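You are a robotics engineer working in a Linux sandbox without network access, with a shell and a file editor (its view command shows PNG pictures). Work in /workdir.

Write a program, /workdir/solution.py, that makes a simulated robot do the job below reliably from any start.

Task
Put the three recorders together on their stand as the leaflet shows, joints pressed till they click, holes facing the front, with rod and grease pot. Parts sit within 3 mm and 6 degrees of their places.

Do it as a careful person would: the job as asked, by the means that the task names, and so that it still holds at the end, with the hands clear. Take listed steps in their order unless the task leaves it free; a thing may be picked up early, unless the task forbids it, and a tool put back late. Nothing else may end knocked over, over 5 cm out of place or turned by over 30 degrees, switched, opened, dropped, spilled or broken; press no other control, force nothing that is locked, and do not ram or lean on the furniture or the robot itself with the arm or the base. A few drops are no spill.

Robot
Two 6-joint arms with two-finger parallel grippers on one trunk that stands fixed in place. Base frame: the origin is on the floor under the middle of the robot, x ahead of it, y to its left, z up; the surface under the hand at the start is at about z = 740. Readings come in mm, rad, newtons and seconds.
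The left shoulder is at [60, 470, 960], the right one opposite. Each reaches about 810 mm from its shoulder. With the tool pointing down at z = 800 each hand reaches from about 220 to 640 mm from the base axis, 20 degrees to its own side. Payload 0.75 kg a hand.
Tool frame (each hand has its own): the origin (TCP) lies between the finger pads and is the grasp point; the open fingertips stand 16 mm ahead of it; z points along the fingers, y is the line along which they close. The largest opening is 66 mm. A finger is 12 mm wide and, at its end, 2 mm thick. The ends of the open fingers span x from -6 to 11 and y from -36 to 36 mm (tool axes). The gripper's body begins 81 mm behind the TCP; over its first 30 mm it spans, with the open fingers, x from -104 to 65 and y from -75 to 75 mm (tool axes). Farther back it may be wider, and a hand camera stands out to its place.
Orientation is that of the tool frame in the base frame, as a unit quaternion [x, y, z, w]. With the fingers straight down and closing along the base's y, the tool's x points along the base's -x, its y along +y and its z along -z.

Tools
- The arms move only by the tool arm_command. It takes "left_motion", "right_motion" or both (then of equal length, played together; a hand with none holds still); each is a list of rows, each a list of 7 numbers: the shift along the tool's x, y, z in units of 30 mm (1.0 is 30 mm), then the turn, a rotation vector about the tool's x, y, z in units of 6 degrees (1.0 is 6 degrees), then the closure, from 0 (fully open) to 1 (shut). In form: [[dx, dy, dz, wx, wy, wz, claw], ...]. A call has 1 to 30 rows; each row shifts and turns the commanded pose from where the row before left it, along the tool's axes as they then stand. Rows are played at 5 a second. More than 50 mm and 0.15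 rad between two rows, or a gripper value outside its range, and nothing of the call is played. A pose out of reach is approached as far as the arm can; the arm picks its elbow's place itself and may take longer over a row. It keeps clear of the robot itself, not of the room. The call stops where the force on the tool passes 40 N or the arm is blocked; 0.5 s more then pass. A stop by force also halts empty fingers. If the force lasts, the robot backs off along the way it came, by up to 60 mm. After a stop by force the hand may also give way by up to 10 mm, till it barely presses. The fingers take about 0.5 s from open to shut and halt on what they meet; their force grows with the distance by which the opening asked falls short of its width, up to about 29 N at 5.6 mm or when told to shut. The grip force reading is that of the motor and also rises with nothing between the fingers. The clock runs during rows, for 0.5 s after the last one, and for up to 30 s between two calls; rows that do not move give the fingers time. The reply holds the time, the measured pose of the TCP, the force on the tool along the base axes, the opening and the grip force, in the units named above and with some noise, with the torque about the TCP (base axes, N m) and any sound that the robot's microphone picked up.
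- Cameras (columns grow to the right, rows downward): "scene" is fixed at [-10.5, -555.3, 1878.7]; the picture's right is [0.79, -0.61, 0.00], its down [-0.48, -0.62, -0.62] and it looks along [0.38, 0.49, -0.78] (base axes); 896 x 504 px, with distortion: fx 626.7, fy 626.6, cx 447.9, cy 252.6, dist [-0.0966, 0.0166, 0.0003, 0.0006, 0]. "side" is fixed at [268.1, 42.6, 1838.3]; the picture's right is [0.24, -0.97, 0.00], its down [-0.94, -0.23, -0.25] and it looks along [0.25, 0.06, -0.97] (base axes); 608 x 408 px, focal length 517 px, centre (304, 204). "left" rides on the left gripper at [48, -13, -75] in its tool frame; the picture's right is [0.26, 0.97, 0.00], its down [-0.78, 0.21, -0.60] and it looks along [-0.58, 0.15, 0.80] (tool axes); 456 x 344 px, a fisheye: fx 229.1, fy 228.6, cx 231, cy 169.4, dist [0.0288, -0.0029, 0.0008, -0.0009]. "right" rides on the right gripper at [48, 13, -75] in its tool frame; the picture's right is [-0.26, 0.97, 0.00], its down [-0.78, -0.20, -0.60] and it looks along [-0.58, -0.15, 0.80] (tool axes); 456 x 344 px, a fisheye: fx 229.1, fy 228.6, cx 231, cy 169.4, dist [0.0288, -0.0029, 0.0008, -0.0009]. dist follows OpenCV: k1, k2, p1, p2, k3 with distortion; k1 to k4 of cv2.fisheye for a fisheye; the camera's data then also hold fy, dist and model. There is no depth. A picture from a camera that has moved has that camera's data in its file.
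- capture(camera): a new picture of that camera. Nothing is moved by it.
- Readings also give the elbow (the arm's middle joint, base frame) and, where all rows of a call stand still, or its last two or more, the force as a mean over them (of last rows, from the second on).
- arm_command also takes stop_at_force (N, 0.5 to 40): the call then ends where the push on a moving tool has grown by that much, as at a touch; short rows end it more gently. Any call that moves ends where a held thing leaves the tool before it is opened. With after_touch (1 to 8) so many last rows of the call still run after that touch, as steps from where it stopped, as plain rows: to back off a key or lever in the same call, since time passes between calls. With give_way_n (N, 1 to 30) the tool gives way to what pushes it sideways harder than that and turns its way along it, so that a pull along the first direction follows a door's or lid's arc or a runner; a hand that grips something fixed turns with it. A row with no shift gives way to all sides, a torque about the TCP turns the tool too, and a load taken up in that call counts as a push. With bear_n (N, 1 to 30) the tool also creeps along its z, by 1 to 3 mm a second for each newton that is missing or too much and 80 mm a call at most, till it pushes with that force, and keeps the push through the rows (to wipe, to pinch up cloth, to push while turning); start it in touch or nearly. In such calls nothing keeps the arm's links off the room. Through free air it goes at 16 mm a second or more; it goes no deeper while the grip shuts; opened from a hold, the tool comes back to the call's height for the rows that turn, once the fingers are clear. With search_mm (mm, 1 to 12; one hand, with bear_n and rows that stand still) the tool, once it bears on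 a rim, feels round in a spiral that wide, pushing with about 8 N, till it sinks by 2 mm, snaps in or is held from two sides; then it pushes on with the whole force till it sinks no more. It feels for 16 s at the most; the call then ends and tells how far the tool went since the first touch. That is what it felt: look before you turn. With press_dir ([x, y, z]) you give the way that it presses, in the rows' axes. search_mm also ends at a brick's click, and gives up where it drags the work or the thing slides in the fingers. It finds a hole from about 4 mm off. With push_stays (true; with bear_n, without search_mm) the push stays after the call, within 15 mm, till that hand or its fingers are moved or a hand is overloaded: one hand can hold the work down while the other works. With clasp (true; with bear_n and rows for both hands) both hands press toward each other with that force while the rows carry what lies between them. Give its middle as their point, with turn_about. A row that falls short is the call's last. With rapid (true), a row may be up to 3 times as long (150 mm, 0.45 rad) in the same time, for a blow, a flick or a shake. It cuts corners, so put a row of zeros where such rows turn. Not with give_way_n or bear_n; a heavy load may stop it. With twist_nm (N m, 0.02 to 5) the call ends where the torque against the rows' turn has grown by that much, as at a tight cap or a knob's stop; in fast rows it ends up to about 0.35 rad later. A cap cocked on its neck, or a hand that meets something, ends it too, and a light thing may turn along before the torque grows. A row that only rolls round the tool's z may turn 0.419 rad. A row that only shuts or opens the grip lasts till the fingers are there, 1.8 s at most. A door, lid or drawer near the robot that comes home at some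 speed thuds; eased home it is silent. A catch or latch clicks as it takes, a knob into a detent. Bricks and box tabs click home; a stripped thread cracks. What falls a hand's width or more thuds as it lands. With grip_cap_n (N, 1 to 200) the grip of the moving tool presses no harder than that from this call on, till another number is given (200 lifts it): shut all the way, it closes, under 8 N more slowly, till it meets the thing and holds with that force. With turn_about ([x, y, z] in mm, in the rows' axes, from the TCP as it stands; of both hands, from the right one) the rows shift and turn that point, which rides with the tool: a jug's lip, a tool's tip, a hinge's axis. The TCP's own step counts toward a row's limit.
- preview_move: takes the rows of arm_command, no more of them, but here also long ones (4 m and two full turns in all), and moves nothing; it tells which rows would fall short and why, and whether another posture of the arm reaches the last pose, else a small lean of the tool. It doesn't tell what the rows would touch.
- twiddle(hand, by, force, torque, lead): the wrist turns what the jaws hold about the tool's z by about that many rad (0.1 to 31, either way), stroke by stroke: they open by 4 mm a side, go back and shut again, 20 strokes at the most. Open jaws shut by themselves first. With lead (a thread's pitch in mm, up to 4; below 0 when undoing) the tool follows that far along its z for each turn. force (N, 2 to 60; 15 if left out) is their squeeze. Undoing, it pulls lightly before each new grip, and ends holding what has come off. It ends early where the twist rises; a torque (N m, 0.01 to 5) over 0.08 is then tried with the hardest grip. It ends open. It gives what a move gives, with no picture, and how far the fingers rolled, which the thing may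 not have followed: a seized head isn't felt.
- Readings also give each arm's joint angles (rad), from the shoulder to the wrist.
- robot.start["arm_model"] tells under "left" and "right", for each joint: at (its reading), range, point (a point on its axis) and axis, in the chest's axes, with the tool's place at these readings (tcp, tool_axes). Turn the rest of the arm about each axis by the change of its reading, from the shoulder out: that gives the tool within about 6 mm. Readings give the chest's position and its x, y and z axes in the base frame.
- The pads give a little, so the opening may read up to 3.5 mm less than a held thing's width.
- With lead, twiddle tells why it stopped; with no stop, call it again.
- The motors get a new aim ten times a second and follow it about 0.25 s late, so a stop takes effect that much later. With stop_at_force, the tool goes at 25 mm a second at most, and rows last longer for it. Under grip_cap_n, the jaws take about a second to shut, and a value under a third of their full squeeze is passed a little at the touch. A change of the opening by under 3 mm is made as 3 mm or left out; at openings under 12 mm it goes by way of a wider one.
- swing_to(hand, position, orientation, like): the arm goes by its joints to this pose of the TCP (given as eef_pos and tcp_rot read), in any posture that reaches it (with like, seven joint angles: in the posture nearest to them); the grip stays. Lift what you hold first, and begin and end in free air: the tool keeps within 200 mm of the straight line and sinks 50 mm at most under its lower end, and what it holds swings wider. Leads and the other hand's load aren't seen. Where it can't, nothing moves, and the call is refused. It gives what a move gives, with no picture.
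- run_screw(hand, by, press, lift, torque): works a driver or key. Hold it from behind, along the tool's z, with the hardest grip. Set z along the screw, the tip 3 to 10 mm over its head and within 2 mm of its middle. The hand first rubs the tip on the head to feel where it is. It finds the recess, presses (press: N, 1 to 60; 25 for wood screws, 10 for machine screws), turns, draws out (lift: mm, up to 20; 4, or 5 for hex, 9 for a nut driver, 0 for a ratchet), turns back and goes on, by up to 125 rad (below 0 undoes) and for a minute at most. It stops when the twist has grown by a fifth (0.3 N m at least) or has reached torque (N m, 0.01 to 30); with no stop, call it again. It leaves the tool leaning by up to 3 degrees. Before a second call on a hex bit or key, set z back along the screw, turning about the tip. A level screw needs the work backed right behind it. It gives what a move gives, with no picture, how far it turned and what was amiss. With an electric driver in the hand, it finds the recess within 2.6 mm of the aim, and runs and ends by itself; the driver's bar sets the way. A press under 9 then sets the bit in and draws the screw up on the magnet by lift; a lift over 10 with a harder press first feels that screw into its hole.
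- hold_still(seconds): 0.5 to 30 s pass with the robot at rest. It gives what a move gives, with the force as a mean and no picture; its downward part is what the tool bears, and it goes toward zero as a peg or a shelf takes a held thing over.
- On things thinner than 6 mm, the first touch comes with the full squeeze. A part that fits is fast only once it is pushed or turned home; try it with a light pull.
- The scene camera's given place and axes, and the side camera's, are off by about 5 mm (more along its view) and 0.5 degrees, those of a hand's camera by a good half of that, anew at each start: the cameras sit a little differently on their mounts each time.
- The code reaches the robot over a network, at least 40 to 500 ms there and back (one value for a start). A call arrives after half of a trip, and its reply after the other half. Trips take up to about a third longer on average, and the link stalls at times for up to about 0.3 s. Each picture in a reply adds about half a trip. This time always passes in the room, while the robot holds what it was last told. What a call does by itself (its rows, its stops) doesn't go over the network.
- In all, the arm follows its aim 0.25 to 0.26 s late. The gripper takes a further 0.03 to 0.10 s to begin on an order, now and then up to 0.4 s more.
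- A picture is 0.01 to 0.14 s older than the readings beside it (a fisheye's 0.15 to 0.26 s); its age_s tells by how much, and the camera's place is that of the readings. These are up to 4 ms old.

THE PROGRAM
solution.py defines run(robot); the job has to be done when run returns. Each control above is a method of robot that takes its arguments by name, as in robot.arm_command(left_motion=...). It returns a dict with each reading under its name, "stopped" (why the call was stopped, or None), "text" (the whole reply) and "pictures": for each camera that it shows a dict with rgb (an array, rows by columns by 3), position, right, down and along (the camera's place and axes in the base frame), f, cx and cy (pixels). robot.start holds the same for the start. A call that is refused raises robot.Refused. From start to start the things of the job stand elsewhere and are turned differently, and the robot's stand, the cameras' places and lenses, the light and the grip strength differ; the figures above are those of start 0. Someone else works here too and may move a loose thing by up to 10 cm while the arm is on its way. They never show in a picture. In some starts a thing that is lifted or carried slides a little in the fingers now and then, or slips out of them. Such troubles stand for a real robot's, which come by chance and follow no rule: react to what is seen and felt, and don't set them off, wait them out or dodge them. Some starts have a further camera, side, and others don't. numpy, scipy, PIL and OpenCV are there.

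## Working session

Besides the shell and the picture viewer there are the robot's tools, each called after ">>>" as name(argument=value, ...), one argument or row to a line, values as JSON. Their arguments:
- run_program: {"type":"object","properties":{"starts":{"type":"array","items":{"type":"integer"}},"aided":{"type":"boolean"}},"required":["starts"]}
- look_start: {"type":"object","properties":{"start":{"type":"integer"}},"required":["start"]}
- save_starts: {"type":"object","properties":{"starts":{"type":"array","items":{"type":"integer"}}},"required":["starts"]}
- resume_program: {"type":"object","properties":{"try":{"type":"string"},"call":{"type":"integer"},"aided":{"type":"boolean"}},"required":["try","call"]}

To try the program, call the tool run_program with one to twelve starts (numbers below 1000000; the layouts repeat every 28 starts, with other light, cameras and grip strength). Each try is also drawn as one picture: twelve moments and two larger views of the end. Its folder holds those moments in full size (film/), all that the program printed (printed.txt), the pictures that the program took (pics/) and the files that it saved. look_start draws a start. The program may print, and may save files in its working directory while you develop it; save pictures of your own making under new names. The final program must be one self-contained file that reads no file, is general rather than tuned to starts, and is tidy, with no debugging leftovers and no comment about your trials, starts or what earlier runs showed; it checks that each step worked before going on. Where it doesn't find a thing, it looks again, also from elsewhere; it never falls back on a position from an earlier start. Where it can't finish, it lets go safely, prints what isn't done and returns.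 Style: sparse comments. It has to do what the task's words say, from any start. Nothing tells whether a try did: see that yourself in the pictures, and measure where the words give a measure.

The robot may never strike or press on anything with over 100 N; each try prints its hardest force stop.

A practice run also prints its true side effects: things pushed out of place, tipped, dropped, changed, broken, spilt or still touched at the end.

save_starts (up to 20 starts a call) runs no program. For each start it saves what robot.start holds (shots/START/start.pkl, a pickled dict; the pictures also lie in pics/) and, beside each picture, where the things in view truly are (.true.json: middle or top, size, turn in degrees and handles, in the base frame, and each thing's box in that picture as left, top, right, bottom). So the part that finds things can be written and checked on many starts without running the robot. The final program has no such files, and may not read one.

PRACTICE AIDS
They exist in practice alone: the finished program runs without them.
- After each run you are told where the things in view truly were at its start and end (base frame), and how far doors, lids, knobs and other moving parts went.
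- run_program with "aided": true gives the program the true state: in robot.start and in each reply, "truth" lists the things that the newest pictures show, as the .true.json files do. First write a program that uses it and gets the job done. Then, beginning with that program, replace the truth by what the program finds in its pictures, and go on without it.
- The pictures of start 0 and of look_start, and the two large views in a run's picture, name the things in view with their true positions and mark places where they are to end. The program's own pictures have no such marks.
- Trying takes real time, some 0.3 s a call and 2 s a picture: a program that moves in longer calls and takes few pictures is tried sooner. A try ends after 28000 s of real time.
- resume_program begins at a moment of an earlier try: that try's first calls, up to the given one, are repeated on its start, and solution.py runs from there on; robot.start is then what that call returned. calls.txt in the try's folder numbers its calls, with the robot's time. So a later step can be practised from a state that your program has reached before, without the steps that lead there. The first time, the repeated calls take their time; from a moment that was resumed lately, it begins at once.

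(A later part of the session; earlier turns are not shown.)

View /workdir/v/a.png

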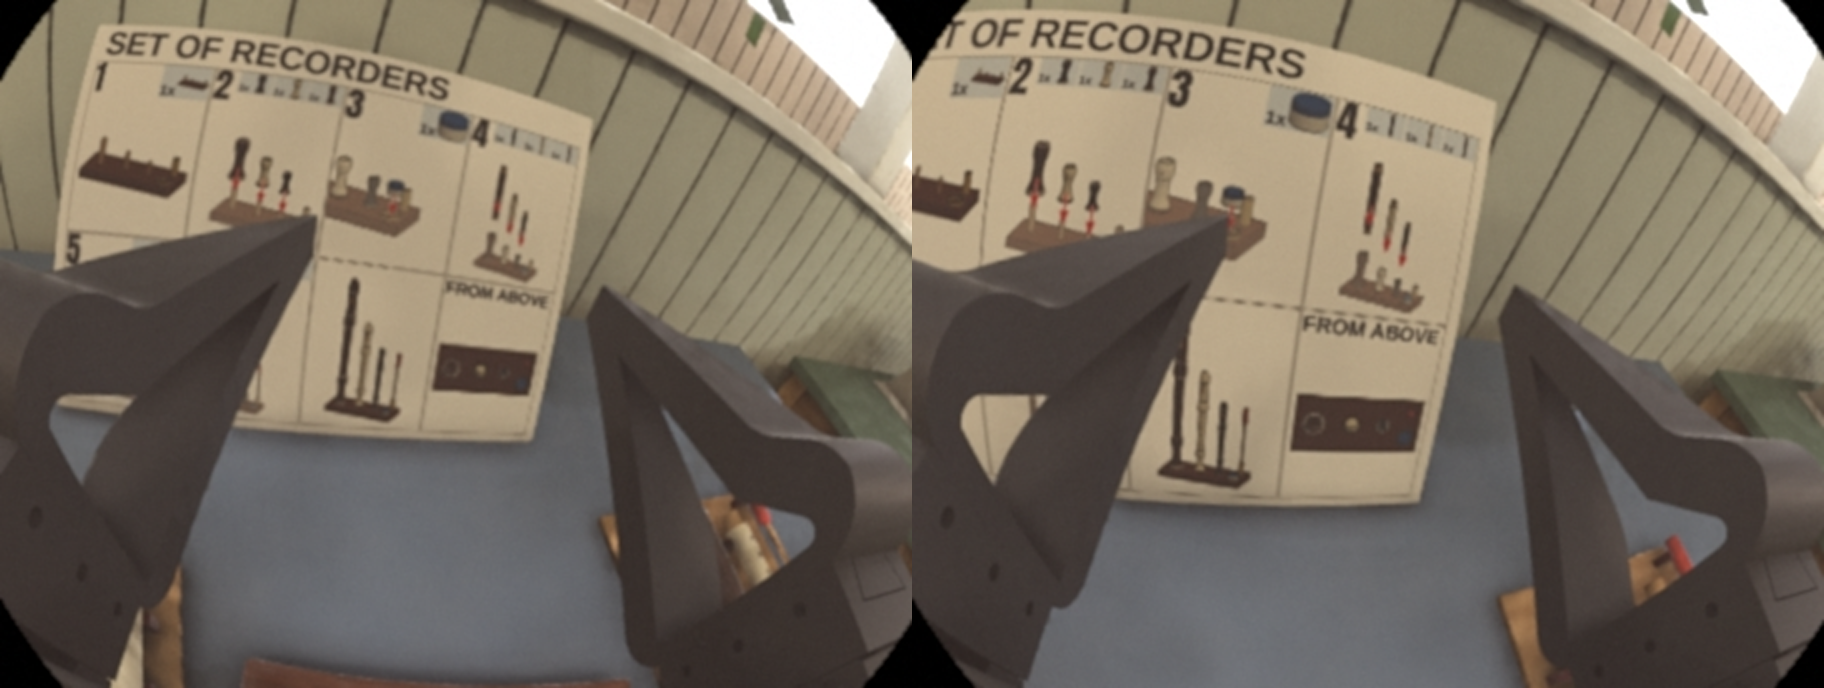

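```bash
mkdir -p /workdir/src; cd /workdir; cat > src/a_geom.py <<'E'
import cv2
import numpy as np
from scipy.spatial.transform import Rotation

EX, EY, EZ = np.eye(3)
DEG = np.pi / 180
HANDS = ("left", "right")


# ---------------------------------------------------------------- geometry

def unit(v):
    v = np.asarray(v, float)
    return v / np.maximum(np.linalg.norm(v, axis=-1, keepdims=True), 1e-12)


def wrap(a):
    return (a + np.pi) % (2 * np.pi) - np.pi


def rot(v):
    return cv2.Rodrigues(np.asarray(v, float))[0]


def rotvec(R):
    return Rotation.from_matrix(R).as_rotvec()


def pose(R=None, p=(0, 0, 0)):
    T = np.eye(4)
    if R is not None:
        T[:3, :3] = R
    T[:3, 3] = p
    return T


def inv(T):
    return pose(T[:3, :3].T, -T[:3, :3].T @ T[:3, 3])


def apply(T, points):
    return np.asarray(points, float) @ T[:3, :3].T + T[:3, 3]


def shift(x=0.0, y=0.0, z=0.0):
    return pose(p=(x, y, z))


def turn(axis, angle):
    return pose(rot(axis * angle))


def flat(x, y, z, yaw):
    return pose(rot(EZ * yaw), (x, y, z))


def yaw_of(T):
    return np.arctan2(T[1, 0] - T[0, 1], T[0, 0] + T[1, 1])


def moved(T, by):
    return pose(T[:3, :3], T[:3, 3] + by)


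def twist(v):
    return pose(rot(v[3:]), v[:3])


def gap_between(A, B):
    """Shift and turn, in the axes of A, that take A to B."""
    D = inv(A) @ B
    return np.r_[D[:3, 3], rotvec(D[:3, :3])]


def tool_pose(p, z, x):
    z = unit(z)
    x = unit(np.asarray(x, float) - z * np.dot(x, z))
    return pose(np.c_[x, np.cross(z, x), z], p)


def heading(a):
    return np.array([np.cos(a), np.sin(a), 0.0])


class Lens:
    """Projection between camera axes (right, down, along) and pixels."""

    def __init__(self, picture):
        self.f = np.array([picture["f"], picture.get("fy", picture["f"])], float)
        self.c = np.array([picture["cx"], picture["cy"]], float)
        self.fisheye = picture.get("model") == "fisheye"
        self.dist = np.zeros(5)
        given = picture.get("dist")
        if given is not None:
            self.dist[:len(given)] = given
        self.size = np.array(picture["rgb"].shape[1::-1])

    def project(self, P):
        x, y, z = P[..., 0], P[..., 1], P[..., 2]
        k = self.dist
        if self.fisheye:
            r = np.maximum(np.hypot(x, y), 1e-9)
            t = np.arctan2(r, z)
            t2 = np.minimum(t * t, 2.0)
            s = t * (1 + t2 * (k[0] + t2 * (k[1] + t2 * (k[2] + t2 * k[3])))) / r
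            u, v = x * s, y * s
        else:
            z = np.maximum(z, 1.0)
            x, y = x / z, y / z
            r2 = np.minimum(x * x + y * y, 2.5)
            s = 1 + r2 * (k[0] + r2 * (k[1] + r2 * k[4]))
            u = x * s + 2 * k[2] * x * y + k[3] * (r2 + 2 * x * x)
            v = y * s + k[2] * (r2 + 2 * y * y) + 2 * k[3] * x * y
        return np.stack([u, v], -1) * self.f + self.c

    def rays(self, pixels):
        pixels = np.asarray(pixels, float)
        m = (pixels - self.c) / self.f
        for _ in range(8):
            if self.fisheye:
                t = np.maximum(np.linalg.norm(m, axis=-1, keepdims=True), 1e-9)
                d = np.concatenate([m / t * np.sin(t), np.cos(t)], -1)
            else:
                d = np.concatenate([m, np.ones(m.shape[:-1] + (1,))], -1)
            m = m + (pixels - self.project(d * 100)) / self.f
        return unit(d)


def picture_pose(picture):
    axes = np.c_[picture["right"], picture["down"], picture["along"]]
    return pose(Rotation.from_matrix(axes).as_matrix(), picture["position"])
E
cat > src/b_kin.py <<'E'
from a_geom import *

# ---------------------------------------------------------------- kinematics

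class Chain:
    """Forward and inverse kinematics of one arm, from the model that the robot gives."""

    JOINTS = [0, 1, 3, 4, 5, 6]

    def __init__(self, start, hand):
        model = start["arm_model"][hand]
        chest = pose(np.array(start["chest axes"], float).T, start["chest position"])
        self.sign = np.array([-1, 1, 1, -1, 1, -1.0]) if hand == "left" else np.ones(6)
        self.limits = np.array(model["range"])[self.JOINTS]
        points = apply(chest, np.array(model["point"])[self.JOINTS])
        self.shoulder = points[1]
        self.upper = np.linalg.norm(points[2] - points[1])
        self.fore = np.linalg.norm(points[4] - points[2])
        self.hand = np.linalg.norm(apply(chest, model["tcp"]) - points[4])
        d = points[2] - points[1]
        self.bend = np.arctan2(np.hypot(d[0], d[1]), d[2]) - model["at"][1]

    def frames(self, q):
        """Points on the six axes, their directions and the tool's pose."""
        a = q * self.sign
        R0 = rot(EZ * a[0])
        elbow = self.shoulder + R0 @ rot(EY * (a[1] + self.bend)) @ EZ * self.upper
        R2 = R0 @ rot(EY * (a[1] + a[2]))
        wrist = elbow + R2[:, 2] * self.fore
        R3 = R2 @ rot(EZ * a[3])
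        R5 = R3 @ rot(EY * a[4]) @ rot(EZ * a[5])
        points = np.array([self.shoulder, self.shoulder, elbow, wrist, wrist, wrist])
        axes = np.array([EZ, R0[:, 1], R0[:, 1], R2[:, 2], R3[:, 1], R5[:, 2]]) * self.sign[:, None]
        return points, axes, pose(R5, wrist + R5[:, 2] * self.hand)

    def forward(self, q):
        return self.frames(q)[2]

    def jacobian(self, q):
        points, axes, T = self.frames(q)
        return np.r_[np.cross(axes, T[:3, 3] - points).T, axes.T]

    def inverse(self, T):
        """The postures (elbow up) that reach T, within the joints' ranges."""
        w = T[:3, 3] - T[:3, 2] * self.hand - self.shoulder
        d = np.linalg.norm(w)
        if not 60 < d < self.upper + self.fore:
            return []
        line = np.arctan2(np.hypot(w[0], w[1]), w[2])
        a0 = np.arctan2(w[1], w[0])
        a1 = line - np.arccos((d * d + self.upper ** 2 - self.fore ** 2) / (2 * d * self.upper)) - self.bend
        a12 = line + np.arccos((d * d + self.fore ** 2 - self.upper ** 2) / (2 * d * self.fore))
        M = (rot(EZ * a0) @ rot(EY * a12)).T @ T[:3, :3]
        found = []
        for s in (1, -1):
            a = [a0, a1, a12 - a1, np.arctan2(s * M[1, 2], s * M[0, 2]),
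                 s * np.arccos(np.clip(M[2, 2], -1, 1)), np.arctan2(s * M[2, 1], -s * M[2, 0])]
            q = np.array(a) * self.sign
            if self.slack(q) > 0:
                found.append(q)
        return found

    def slack(self, q):
        return min(np.min(q - self.limits[:, 0]), np.min(self.limits[:, 1] - q))

    def nearest(self, T, q):
        return min(self.inverse(T), key=lambda s: np.abs(s - q).sum(), default=None)
E
cat > t.py <<'E'
import sys; sys.path.insert(0,'src')
from b_kin import *
import pickle
np.set_printoptions(precision=3,suppress=True)
for s in (0,4,13):
  st=pickle.load(open(f'shots/{s}/start.pkl','rb'))
  for h in HANDS:
    c=Chain(st,h); q=np.array(st[h+'_joint angles'])[c.JOINTS]
    T=pose(Rotation.from_quat(st[h+'_tcp_rot']).as_matrix(),st[h+'_eef_pos'])
    m=st['arm_model'][h]; Tm=pose(np.array(m['tool_axes']).T,np.array(m['tcp'])+st['chest position'])
    print(c.shoulder,c.upper,c.fore,c.hand,c.bend,gap_between(c.forward(q),T),gap_between(c.forward(np.array(m['at'])[c.JOINTS]),Tm),c.inverse(T)[0]-q)
    print('   mount',gap_between(np.eye(4),inv(T)@picture_pose(st['pictures'][h])), {k:st['pictures'][h][k] for k in ('f','cx','cy','dist')},st['pictures'][h]['rgb'].shape)
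E
python3 t.py
```

```text
[ 60.094 470.188 960.   ] 305.8394031176265 299.9898391607889 199.7263628077706 0.19596007700501006 [-0.167 -0.021  0.137  0.001 -0.001 -0.   ] [ 0.049  0.077  0.007 -0.    -0.001 -0.001] [-0.    -0.     0.001 -0.    -0.002 -0.   ]
   mount [ 48.172 -13.696 -74.739  -0.543  -0.417   1.266] {'f': 229.1, 'cx': 231.0, 'cy': 169.4, 'dist': array([ 0.029, -0.003,  0.001, -0.001])} (344, 456, 3)
[  59.906 -469.812  960.   ] 305.8327992571164 300.08482734373695 199.8200690629468 0.19582040089759128 [-0.767 -0.474  0.251 -0.    -0.002  0.004] [-0.15   0.02  -0.031 -0.    -0.001  0.001] [-0.001 -0.001  0.002 -0.002 -0.003  0.003]
   mount [ 47.668  13.051 -74.255  -0.446  -0.582   1.76 ] {'f': 229.1, 'cx': 231.0, 'cy': 169.4, 'dist': array([ 0.029, -0.003,  0.001, -0.001])} (344, 456, 3)
[ 60.  470.2 960. ] 305.83055766224544 299.95439653387314 199.71925295273869 0.1959144966510046 [-0.434 -0.159  0.013 -0.003 -0.001 -0.   ] [-0.144 -0.062  0.02   0.    -0.001 -0.001] [ 0.001  0.001 -0.002 -0.003  0.     0.002]
   mount [ 47.651 -11.69  -74.628  -0.541  -0.418   1.265] {'f': 229.1, 'cx': 231.0, 'cy': 169.4, 'dist': array([ 0.029, -0.003,  0.001, -0.001])} (344, 456, 3)
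[  60.  -469.8  960. ] 305.83219255009755 299.95007917985276 199.78916387031612 0.1959913200296314 [-0.016 -0.046  0.261 -0.001  0.001 -0.   ] [-0.077  0.027  0.029 -0.    -0.001  0.001] [-0.     0.001 -0.     0.     0.    -0.   ]
   mount [ 49.068  12.6   -74.057  -0.446  -0.583   1.76 ] {'f': 229.1, 'cx': 231.0, 'cy': 169.4, 'dist': array([ 0.029, -0.003,  0.001, -0.001])} (344, 456, 3)
[ 60.094 469.988 960.2  ] 305.8348753234477 300.0466188220737 199.72746431184376 0.19593008046317606 [-0.273  0.329  0.012  0.001 -0.    -0.001] [ 0.062  0.009 -0.079  0.    -0.001 -0.001] [-0.001 -0.002  0.003  0.    -0.002  0.   ]
   mount [ 47.644 -12.745 -74.505  -0.545  -0.419   1.265] {'f': 229.1, 'cx': 231.0, 'cy': 169.4, 'dist': array([ 0.029, -0.003,  0.001, -0.001])} (344, 456, 3)
[  59.906 -470.012  960.2  ] 305.8739125115347 300.03045445126804 199.81714140752285 0.195845412325525 [-0.351  0.149  0.065 -0.002 -0.003  0.001] [-0.159  0.006 -0.048 -0.    -0.001  0.001] [ 0.    -0.001  0.002 -0.001 -0.004  0.001]
   mount [ 48.541  13.298 -74.222  -0.447  -0.583   1.759] {'f': 229.1, 'cx': 231.0, 'cy': 169.4, 'dist': array([ 0.029, -0.003,  0.001, -0.001])} (344, 456, 3)
```

```bash
cd /workdir; cat > src/dev.py <<'E'
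"""Development helpers: not part of the final program."""
from b_kin import *
import pickle
class Log:
    def __init__(self, robot):
        self.robot=robot; self.last=robot.start; self.shots=[]
        self.chain={h:Chain(robot.start,h) for h in HANDS}
        self.start={k:v for k,v in robot.start.items()}
    def call(self,name,**kw):
        r=getattr(self.robot,name)(**kw)
        if 'clock' in r: self.last=r
        return r
    def q(self,h): return np.array(self.last[h+'_joint angles'])[Chain.JOINTS]
    def T(self,h): return pose(Rotation.from_quat(self.last[h+'_tcp_rot']).as_matrix(),self.last[h+'_eef_pos'])
    def swing(self,h,T):
        q=self.chain[h].nearest(T,self.q(h))
        if q is None: print('no ik',h,T[:3,3]); return False
        try:
            r=self.call('swing_to',hand=h,position=list(T[:3,3]),orientation=list(Rotation.from_matrix(T[:3,:3]).as_quat()),like=list(np.insert(q,2,0)))
        except self.robot.Refused as e:
            print('refused',h,T[:3,3],e); return False
        if r['stopped']: print('stopped',r['stopped'])
        self.cmd=T
        return True
    def shot(self,cam,tag=''):
        r=self.call('capture',camera=cam)
        self.shots.append(dict(cam=cam,tag=tag,pic=r['pictures'][cam],read={k:v for k,v in self.last.items() if k not in('pictures','text','truth')},truth=r.get('truth'),cmd=getattr(self,'cmd',None)))
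        return r['pictures'][cam]
    def save(self):
        pickle.dump(dict(start=self.start,shots=self.shots),open('log.pkl','wb'))
def look_pose(target,az,el,dist,side=0.0,mount=None,up=True):
    """tool pose whose camera looks at target from azimuth az, elevation el (tool +x is up-ish when up)"""
    d=-(heading(az)*np.cos(el)+EZ*np.sin(el))
    cam=np.array(target)-d*dist
    u=unit(EZ-d*d[2])*(1 if up else -1)
    a=np.arctan2(48,91)
    z=d*np.cos(a)+u*np.sin(a); x=u*np.cos(a)-d*np.sin(a)
    T=tool_pose(cam,z,x)
    return T@shift(-48,side,75)
E
cat > solution.py <<'E'
import sys; sys.path.insert(0,'/workdir/src')
from dev import *
def run(robot):
    L=Log(robot)
    tr={t['name']:np.array(t['centre']) for t in robot.start['truth']}
    down=lambda p,a=0: tool_pose(p,-EZ,-heading(a))
    L.swing('left',down((150,180,1080),-1.2)); L.swing('right',down((150,-180,1080),1.2))
    L.shot('scene','clear'); L.shot('side','clear')
    def look(h,name,views,off=(0,0,0)):
        for az,el,dist,up in views:
            T=look_pose(tr[name]+off,az*DEG,el*DEG,dist,up=up)
            low=min(apply(T,[[x,y,z] for x,y,z in [(0,36,16),(0,-36,16),(-104,75,-81),(-104,-75,-81),(65,75,-81),(65,-75,-81),(-104,0,-140)]])[:,2])
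            if low<862: T=moved(T,EZ*(862-low))
            if L.swing(h,T):
                L.call('hold_still',seconds=0.5); L.shot(h,name)
    look('left','recorder stand',[(170,55,260,True),(140,45,260,True),(100,50,240,True),(60,60,260,True),(170,70,200,False),(140,80,230,False),(200,80,230,False),(150,30,330,True),(110,25,330,True)])
    look('left','black head joint',[(180,89,200,True),(180,65,200,False),(90,60,200,True),(-90,70,200,False),(180,50,200,True),(130,50,200,True)])
    look('left','cream foot joint',[(34,60,170,True),(124,60,170,True),(180,70,170,False)])
    look('left','cork grease pot',[(180,89,170,True),(180,60,170,False),(180,45,170,True)])
    L.swing('left',down((350,400,1050),0)); L.swing('left',down((150,180,1080),-1.2))
    look('right','cream middle joint',[(180,89,220,True),(180,70,220,False),(-90,60,220,True),(-130,50,220,True),(180,50,240,True),(-90,40,260,True)],off=(0,20,0))
    look('right','brown foot joint',[(172,50,170,True),(172,60,170,False),(-120,50,170,True),(180,89,170,True)])
    look('right','black foot joint',[(-56,50,160,True),(-90,50,160,True),(-130,50,160,True),(180,89,160,True)])
    look('right','recorder stand',[(-120,45,300,True),(-140,35,330,True),(-100,30,330,True),(-130,60,330,False)])
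    L.save()
E
```

```text
(no output)
```

>>> run_program(
  starts=[0],
  aided=true,
)

```text
start 0: the program ran to its end; ended at 165 s after 117 calls; force stops 0; side effects: none; picture: runs/005_start0/film.png
truly, at the start (base frame, mm): recorder stand middle [470.0, 157.0, 783.0], turned -101.0 degrees; brown foot joint middle [461.0, -270.0, 792.0], turned -98.0 degrees; cream foot joint middle [351.0, 530.0, 776.0], turned 124.0 degrees; black foot joint middle [536.0, -286.0, 767.0], turned 34.0 degrees; cleaning rod middle [531.0, -207.0, 772.0], turned -89.0 degrees; cork grease pot middle [441.0, 605.0, 750.0], turned -79.0 degrees; brown middle joint middle [530.0, -97.0, 772.0], turned -89.0 degrees; brown head joint middle [532.0, 476.0, 772.0], turned -85.0 degrees; cream middle joint middle [530.0, -152.0, 772.0], turned -89.0 degrees; cream head joint middle [544.0, 341.0, 772.0], turned -85.0 degrees; black middle joint middle [529.0, -43.0, 772.0], turned -89.0 degrees; black head joint middle [538.0, 406.0, 772.0], turned -85.0 degrees; long felted rest middle [533.0, -121.0, 756.0], turned -89.0 degrees; short felted rest middle [538.0, 408.0, 755.0], turned -85.0 degrees
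truly, at the end (base frame, mm): recorder stand middle [470.0, 157.0, 783.0], turned -101.0 degrees; brown foot joint middle [461.0, -270.0, 792.0], turned -98.0 degrees; cream foot joint middle [351.0, 530.0, 776.0], turned 124.0 degrees; black foot joint middle [536.0, -286.0, 767.0], turned 34.0 degrees; cleaning rod middle [531.0, -207.0, 772.0], turned -89.0 degrees; cork grease pot middle [441.0, 605.0, 750.0], turned -79.0 degrees; brown middle joint middle [530.0, -97.0, 772.0], turned -89.0 degrees; brown head joint middle [532.0, 476.0, 772.0], turned -85.0 degrees; cream middle joint middle [530.0, -152.0, 772.0], turned -89.0 degrees; cream head joint middle [544.0, 341.0, 772.0], turned -85.0 degrees; black middle joint middle [529.0, -43.0, 772.0], turned -89.0 degrees; black head joint middle [538.0, 406.0, 772.0], turned -85.0 degrees; long felted rest middle [533.0, -121.0, 756.0], turned -89.0 degrees
no ik right [ 564.81456842 -328.71935447  927.70621225]
no ik right [396.61320604  69.54102464 995.677038  ]
```

```bash
cd /workdir; cat > mont.py <<'E'
import cv2,numpy as np
def montage(ims,cols,path,scale=1,labels=None):
    out=[]
    for i,im in enumerate(ims):
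        im=cv2.resize(np.ascontiguousarray(im),None,fx=scale,fy=scale,interpolation=cv2.INTER_CUBIC if scale>=1 else cv2.INTER_AREA) if scale!=1 else im.copy()
        cv2.putText(im,str(labels[i] if labels is not None else i),(4,18),0,0.6,(255,255,0),2); out.append(im)
    H=max(i.shape[0] for i in out); W=max(i.shape[1] for i in out)
    out=[np.pad(i,((0,H-i.shape[0]),(0,W-i.shape[1]),(0,0))) for i in out]
    while len(out)%cols: out.append(out[0]*0)
    cv2.imwrite(path,np.vstack([np.hstack(out[i:i+cols]) for i in range(0,len(out),cols)])[...,::-1])
E
python3 -c "
import pickle
from mont import *
L=pickle.load(open('runs/005_start0/log.pkl','rb'))['shots']
montage([s['pic']['rgb'] for s in L[2:22]],4,'v/a.png',labels=range(2,22))
montage([s['pic']['rgb'] for s in L[22:]],4,'v/b.png',labels=range(22,50))
"
```

```text
(no output)
```

View /workdir/v/a.png

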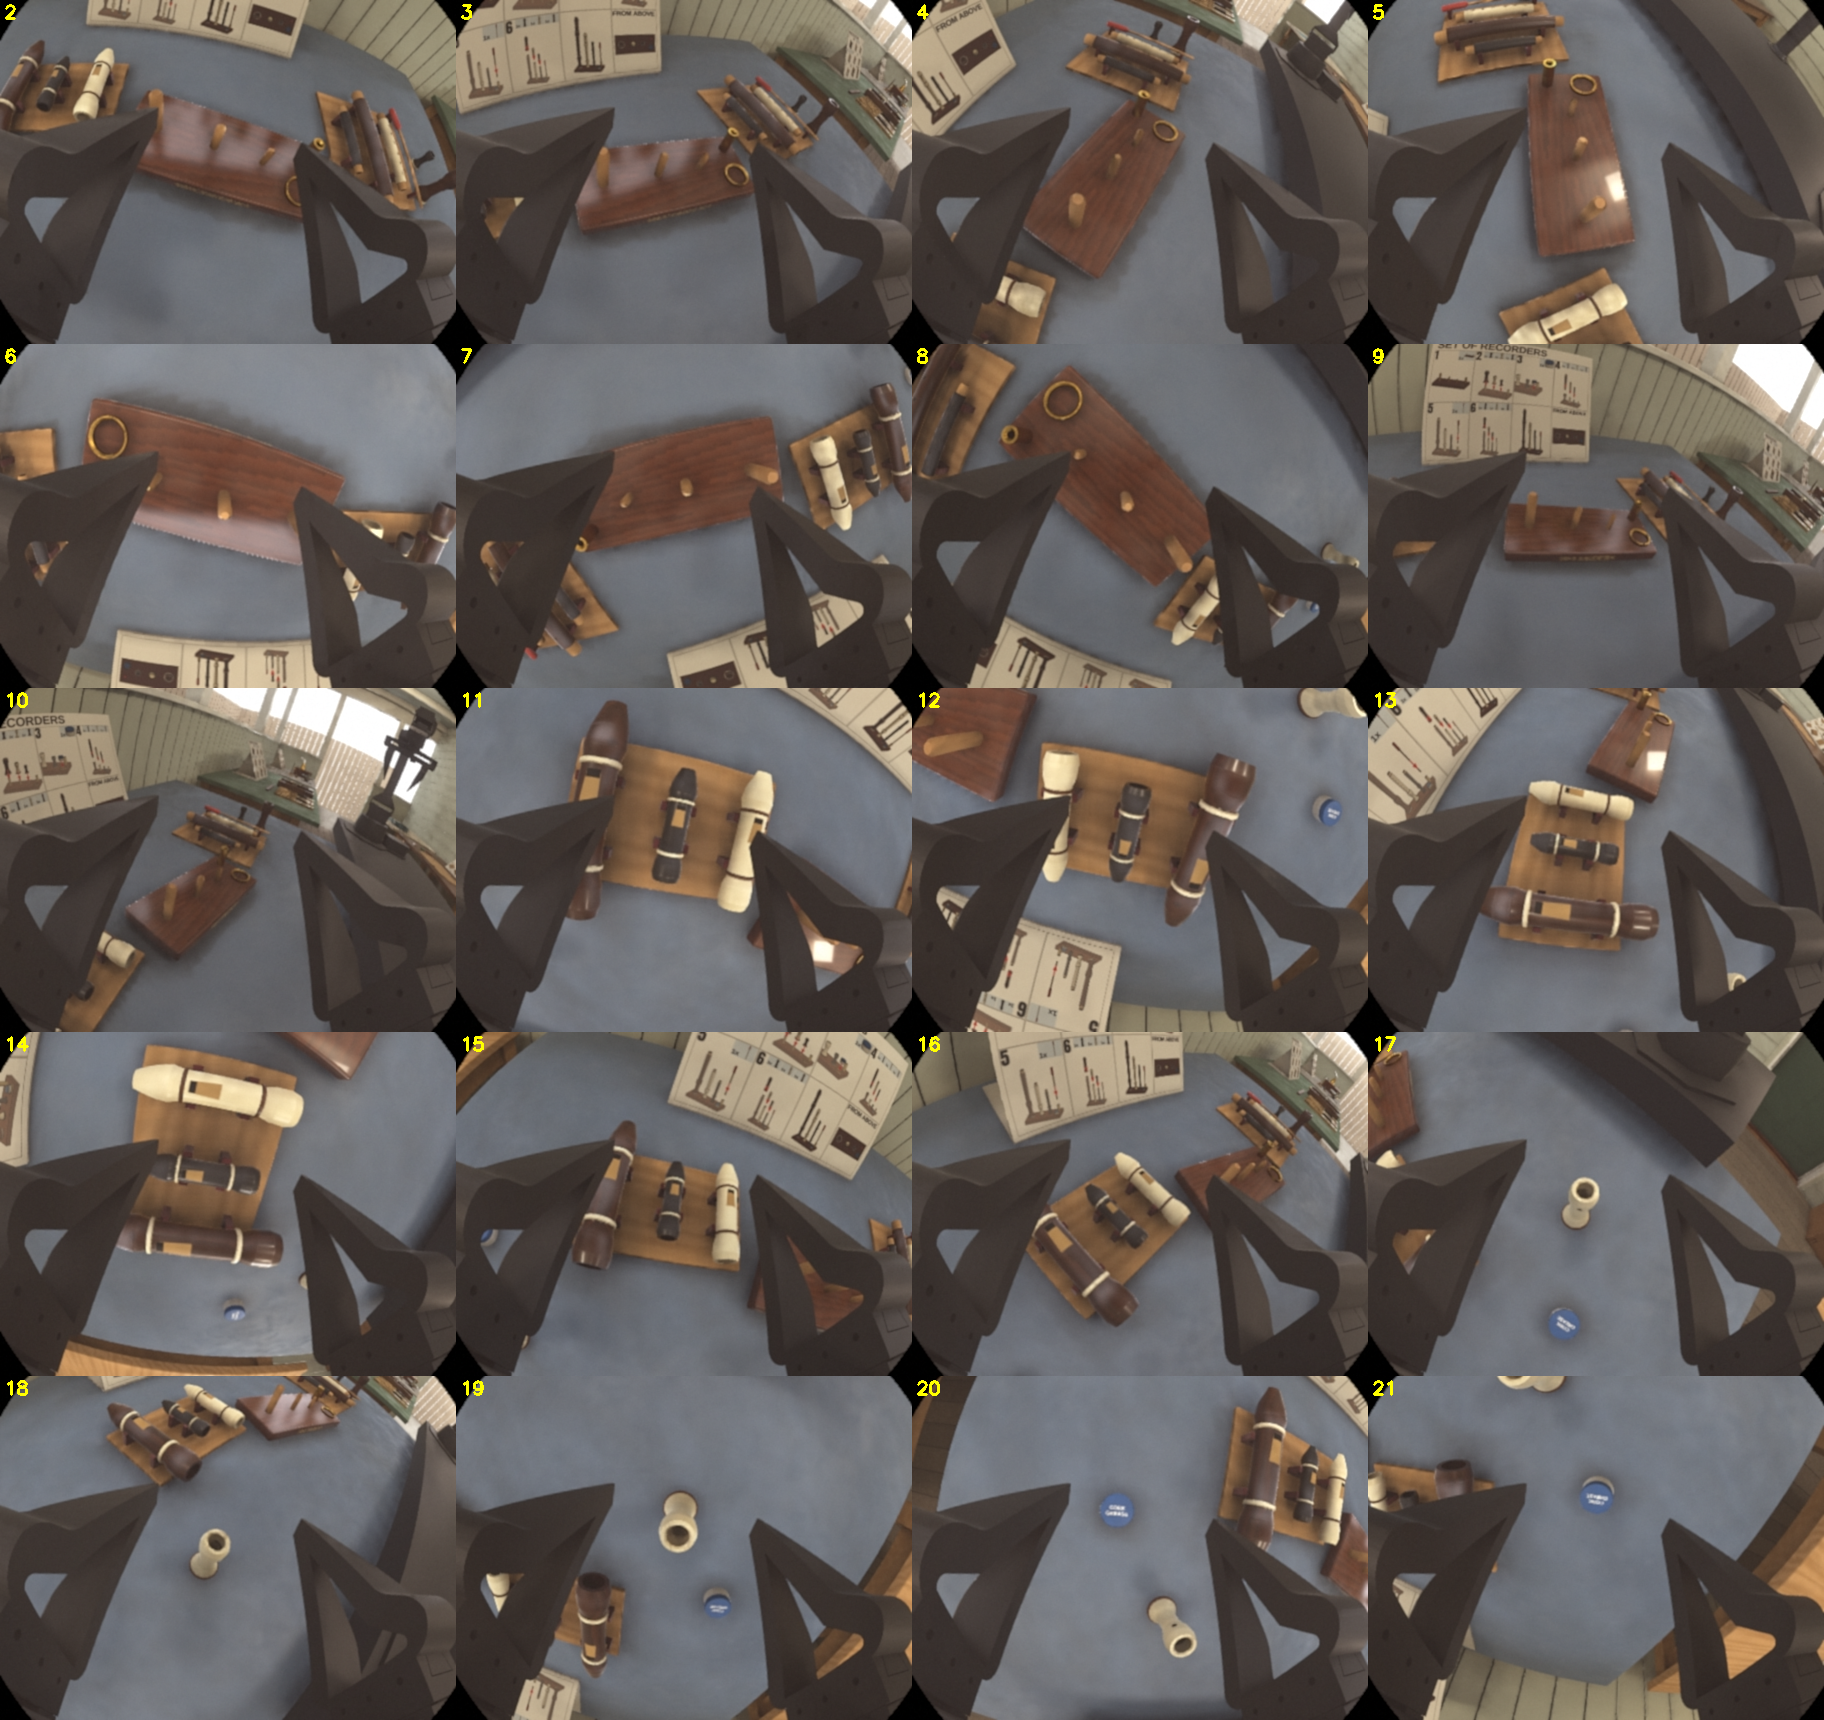

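View /workdir/v/b.png

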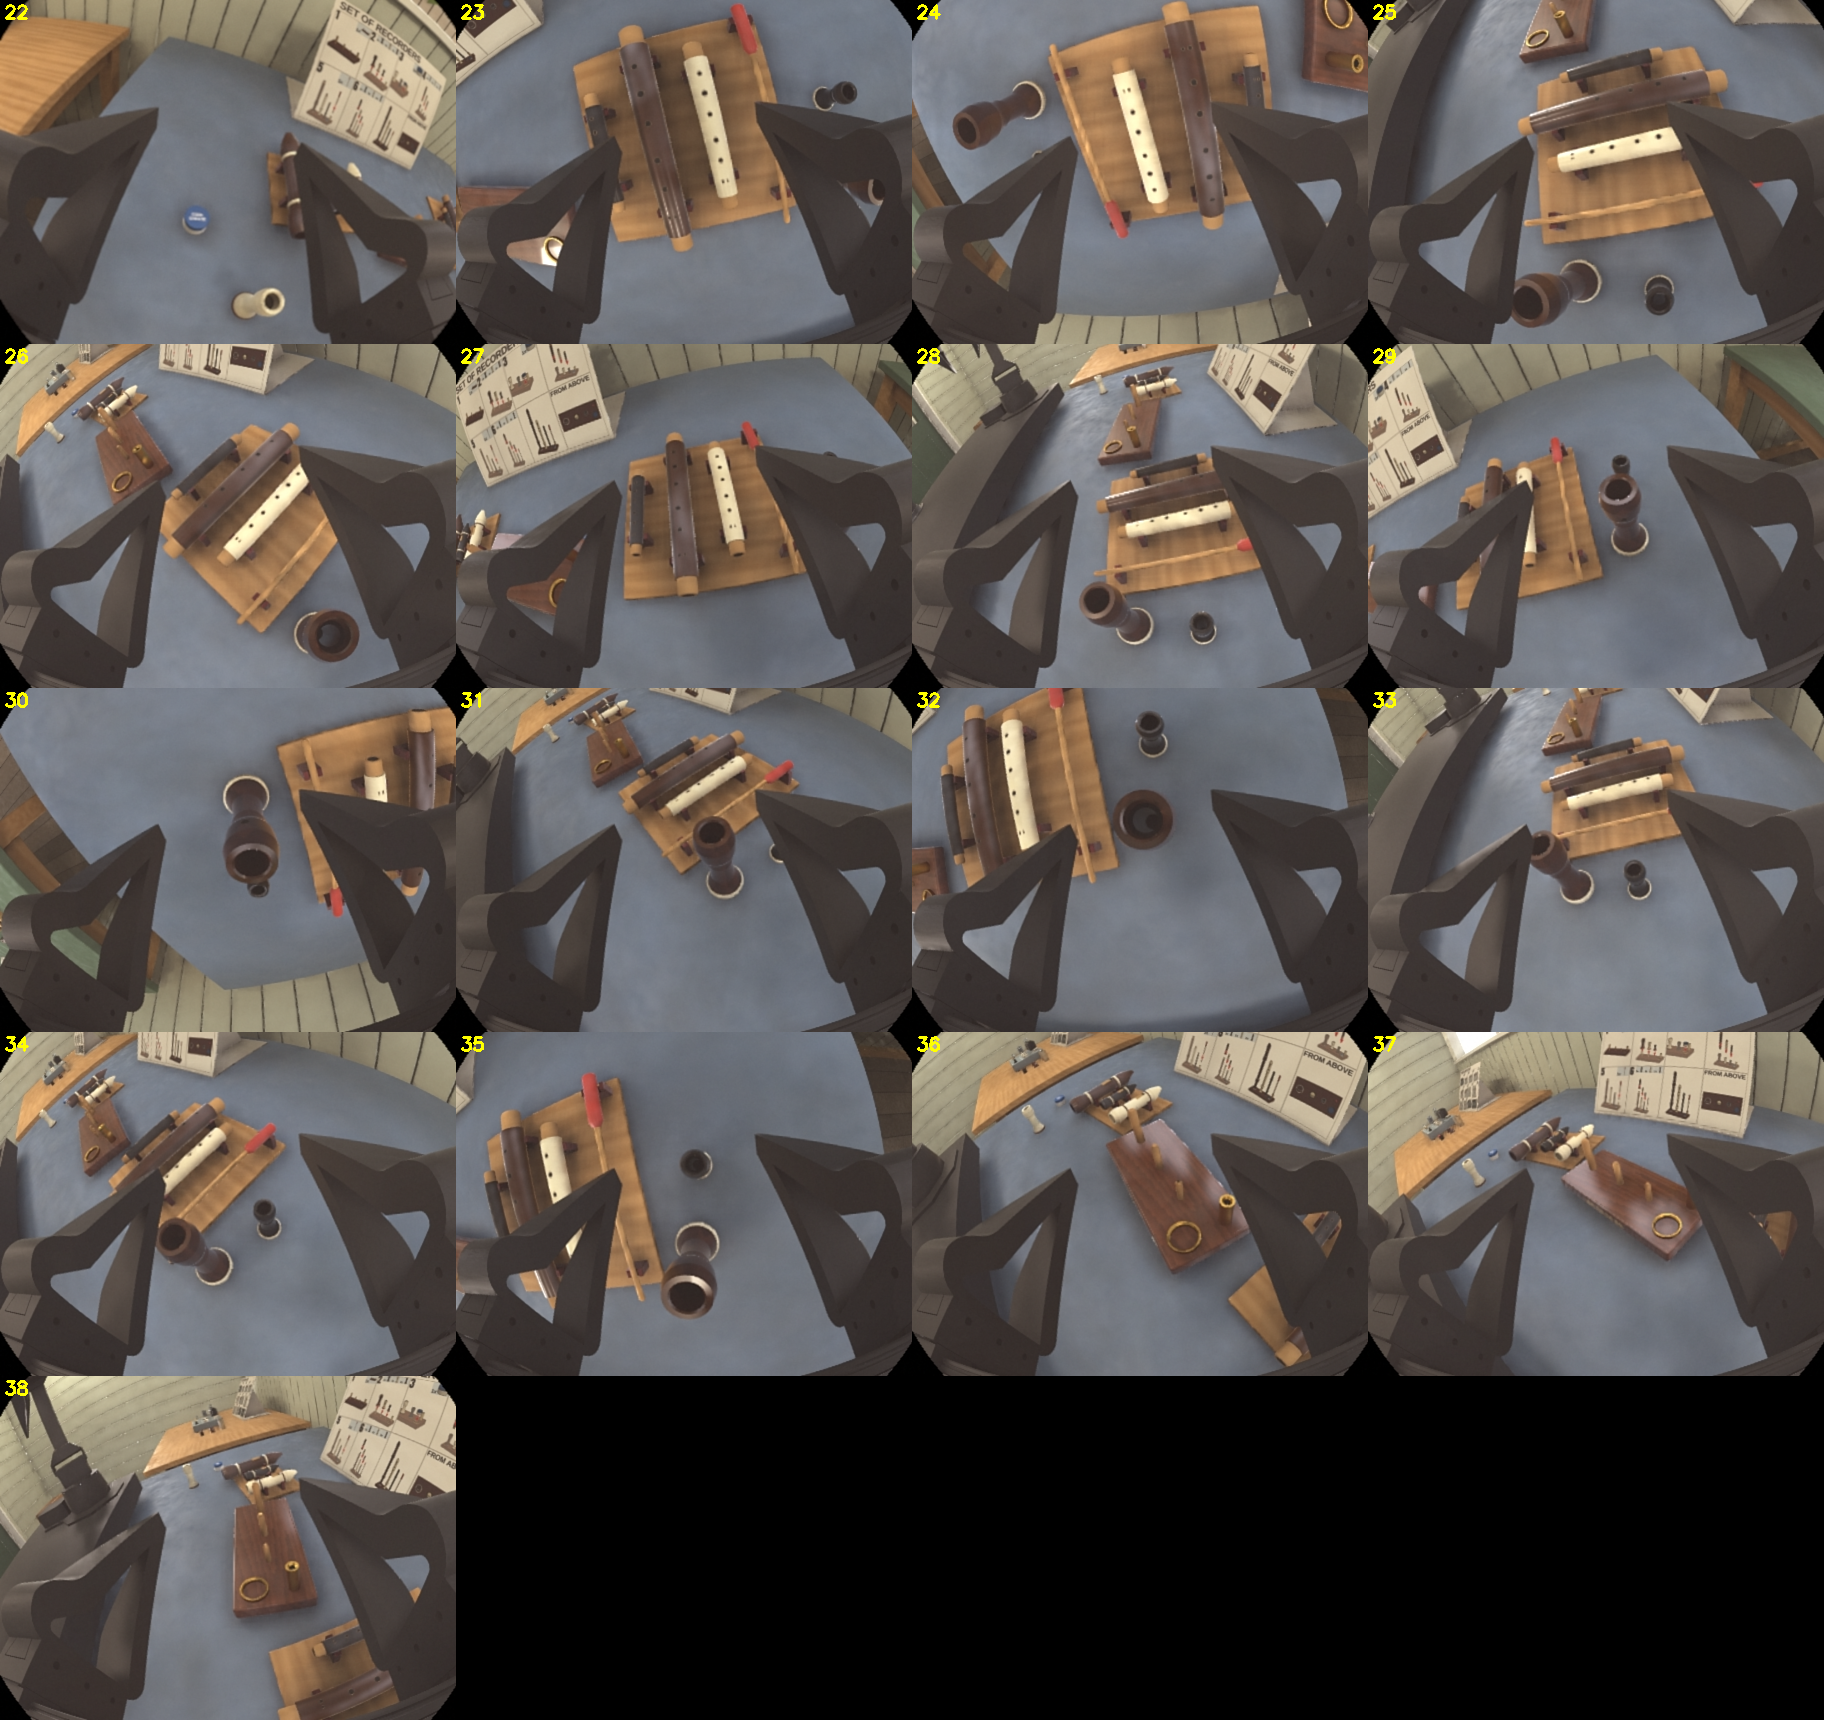

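```bash
cd /workdir; python3 -c "
import pickle
from mont import *
L=pickle.load(open('runs/005_start0/log.pkl','rb'))['shots']
def crop(i,x,y,w=40,g=1.0):
    im=L[i]['pic']['rgb'][max(0,y-w):y+w,max(0,x-w):x+w].astype(float)
    return np.clip(im*g,0,255).astype(np.uint8)
montage([crop(17,214,170),crop(20,260,250),crop(29,257,170,45,2),crop(24,85,115,45,2),crop(31,262,170,45,2),crop(34,266,185,40,2),crop(33,268,190,40,2),crop(23,378,95,40,2)],4,'v/a.png',5)
"
```

```text
(no output)
```

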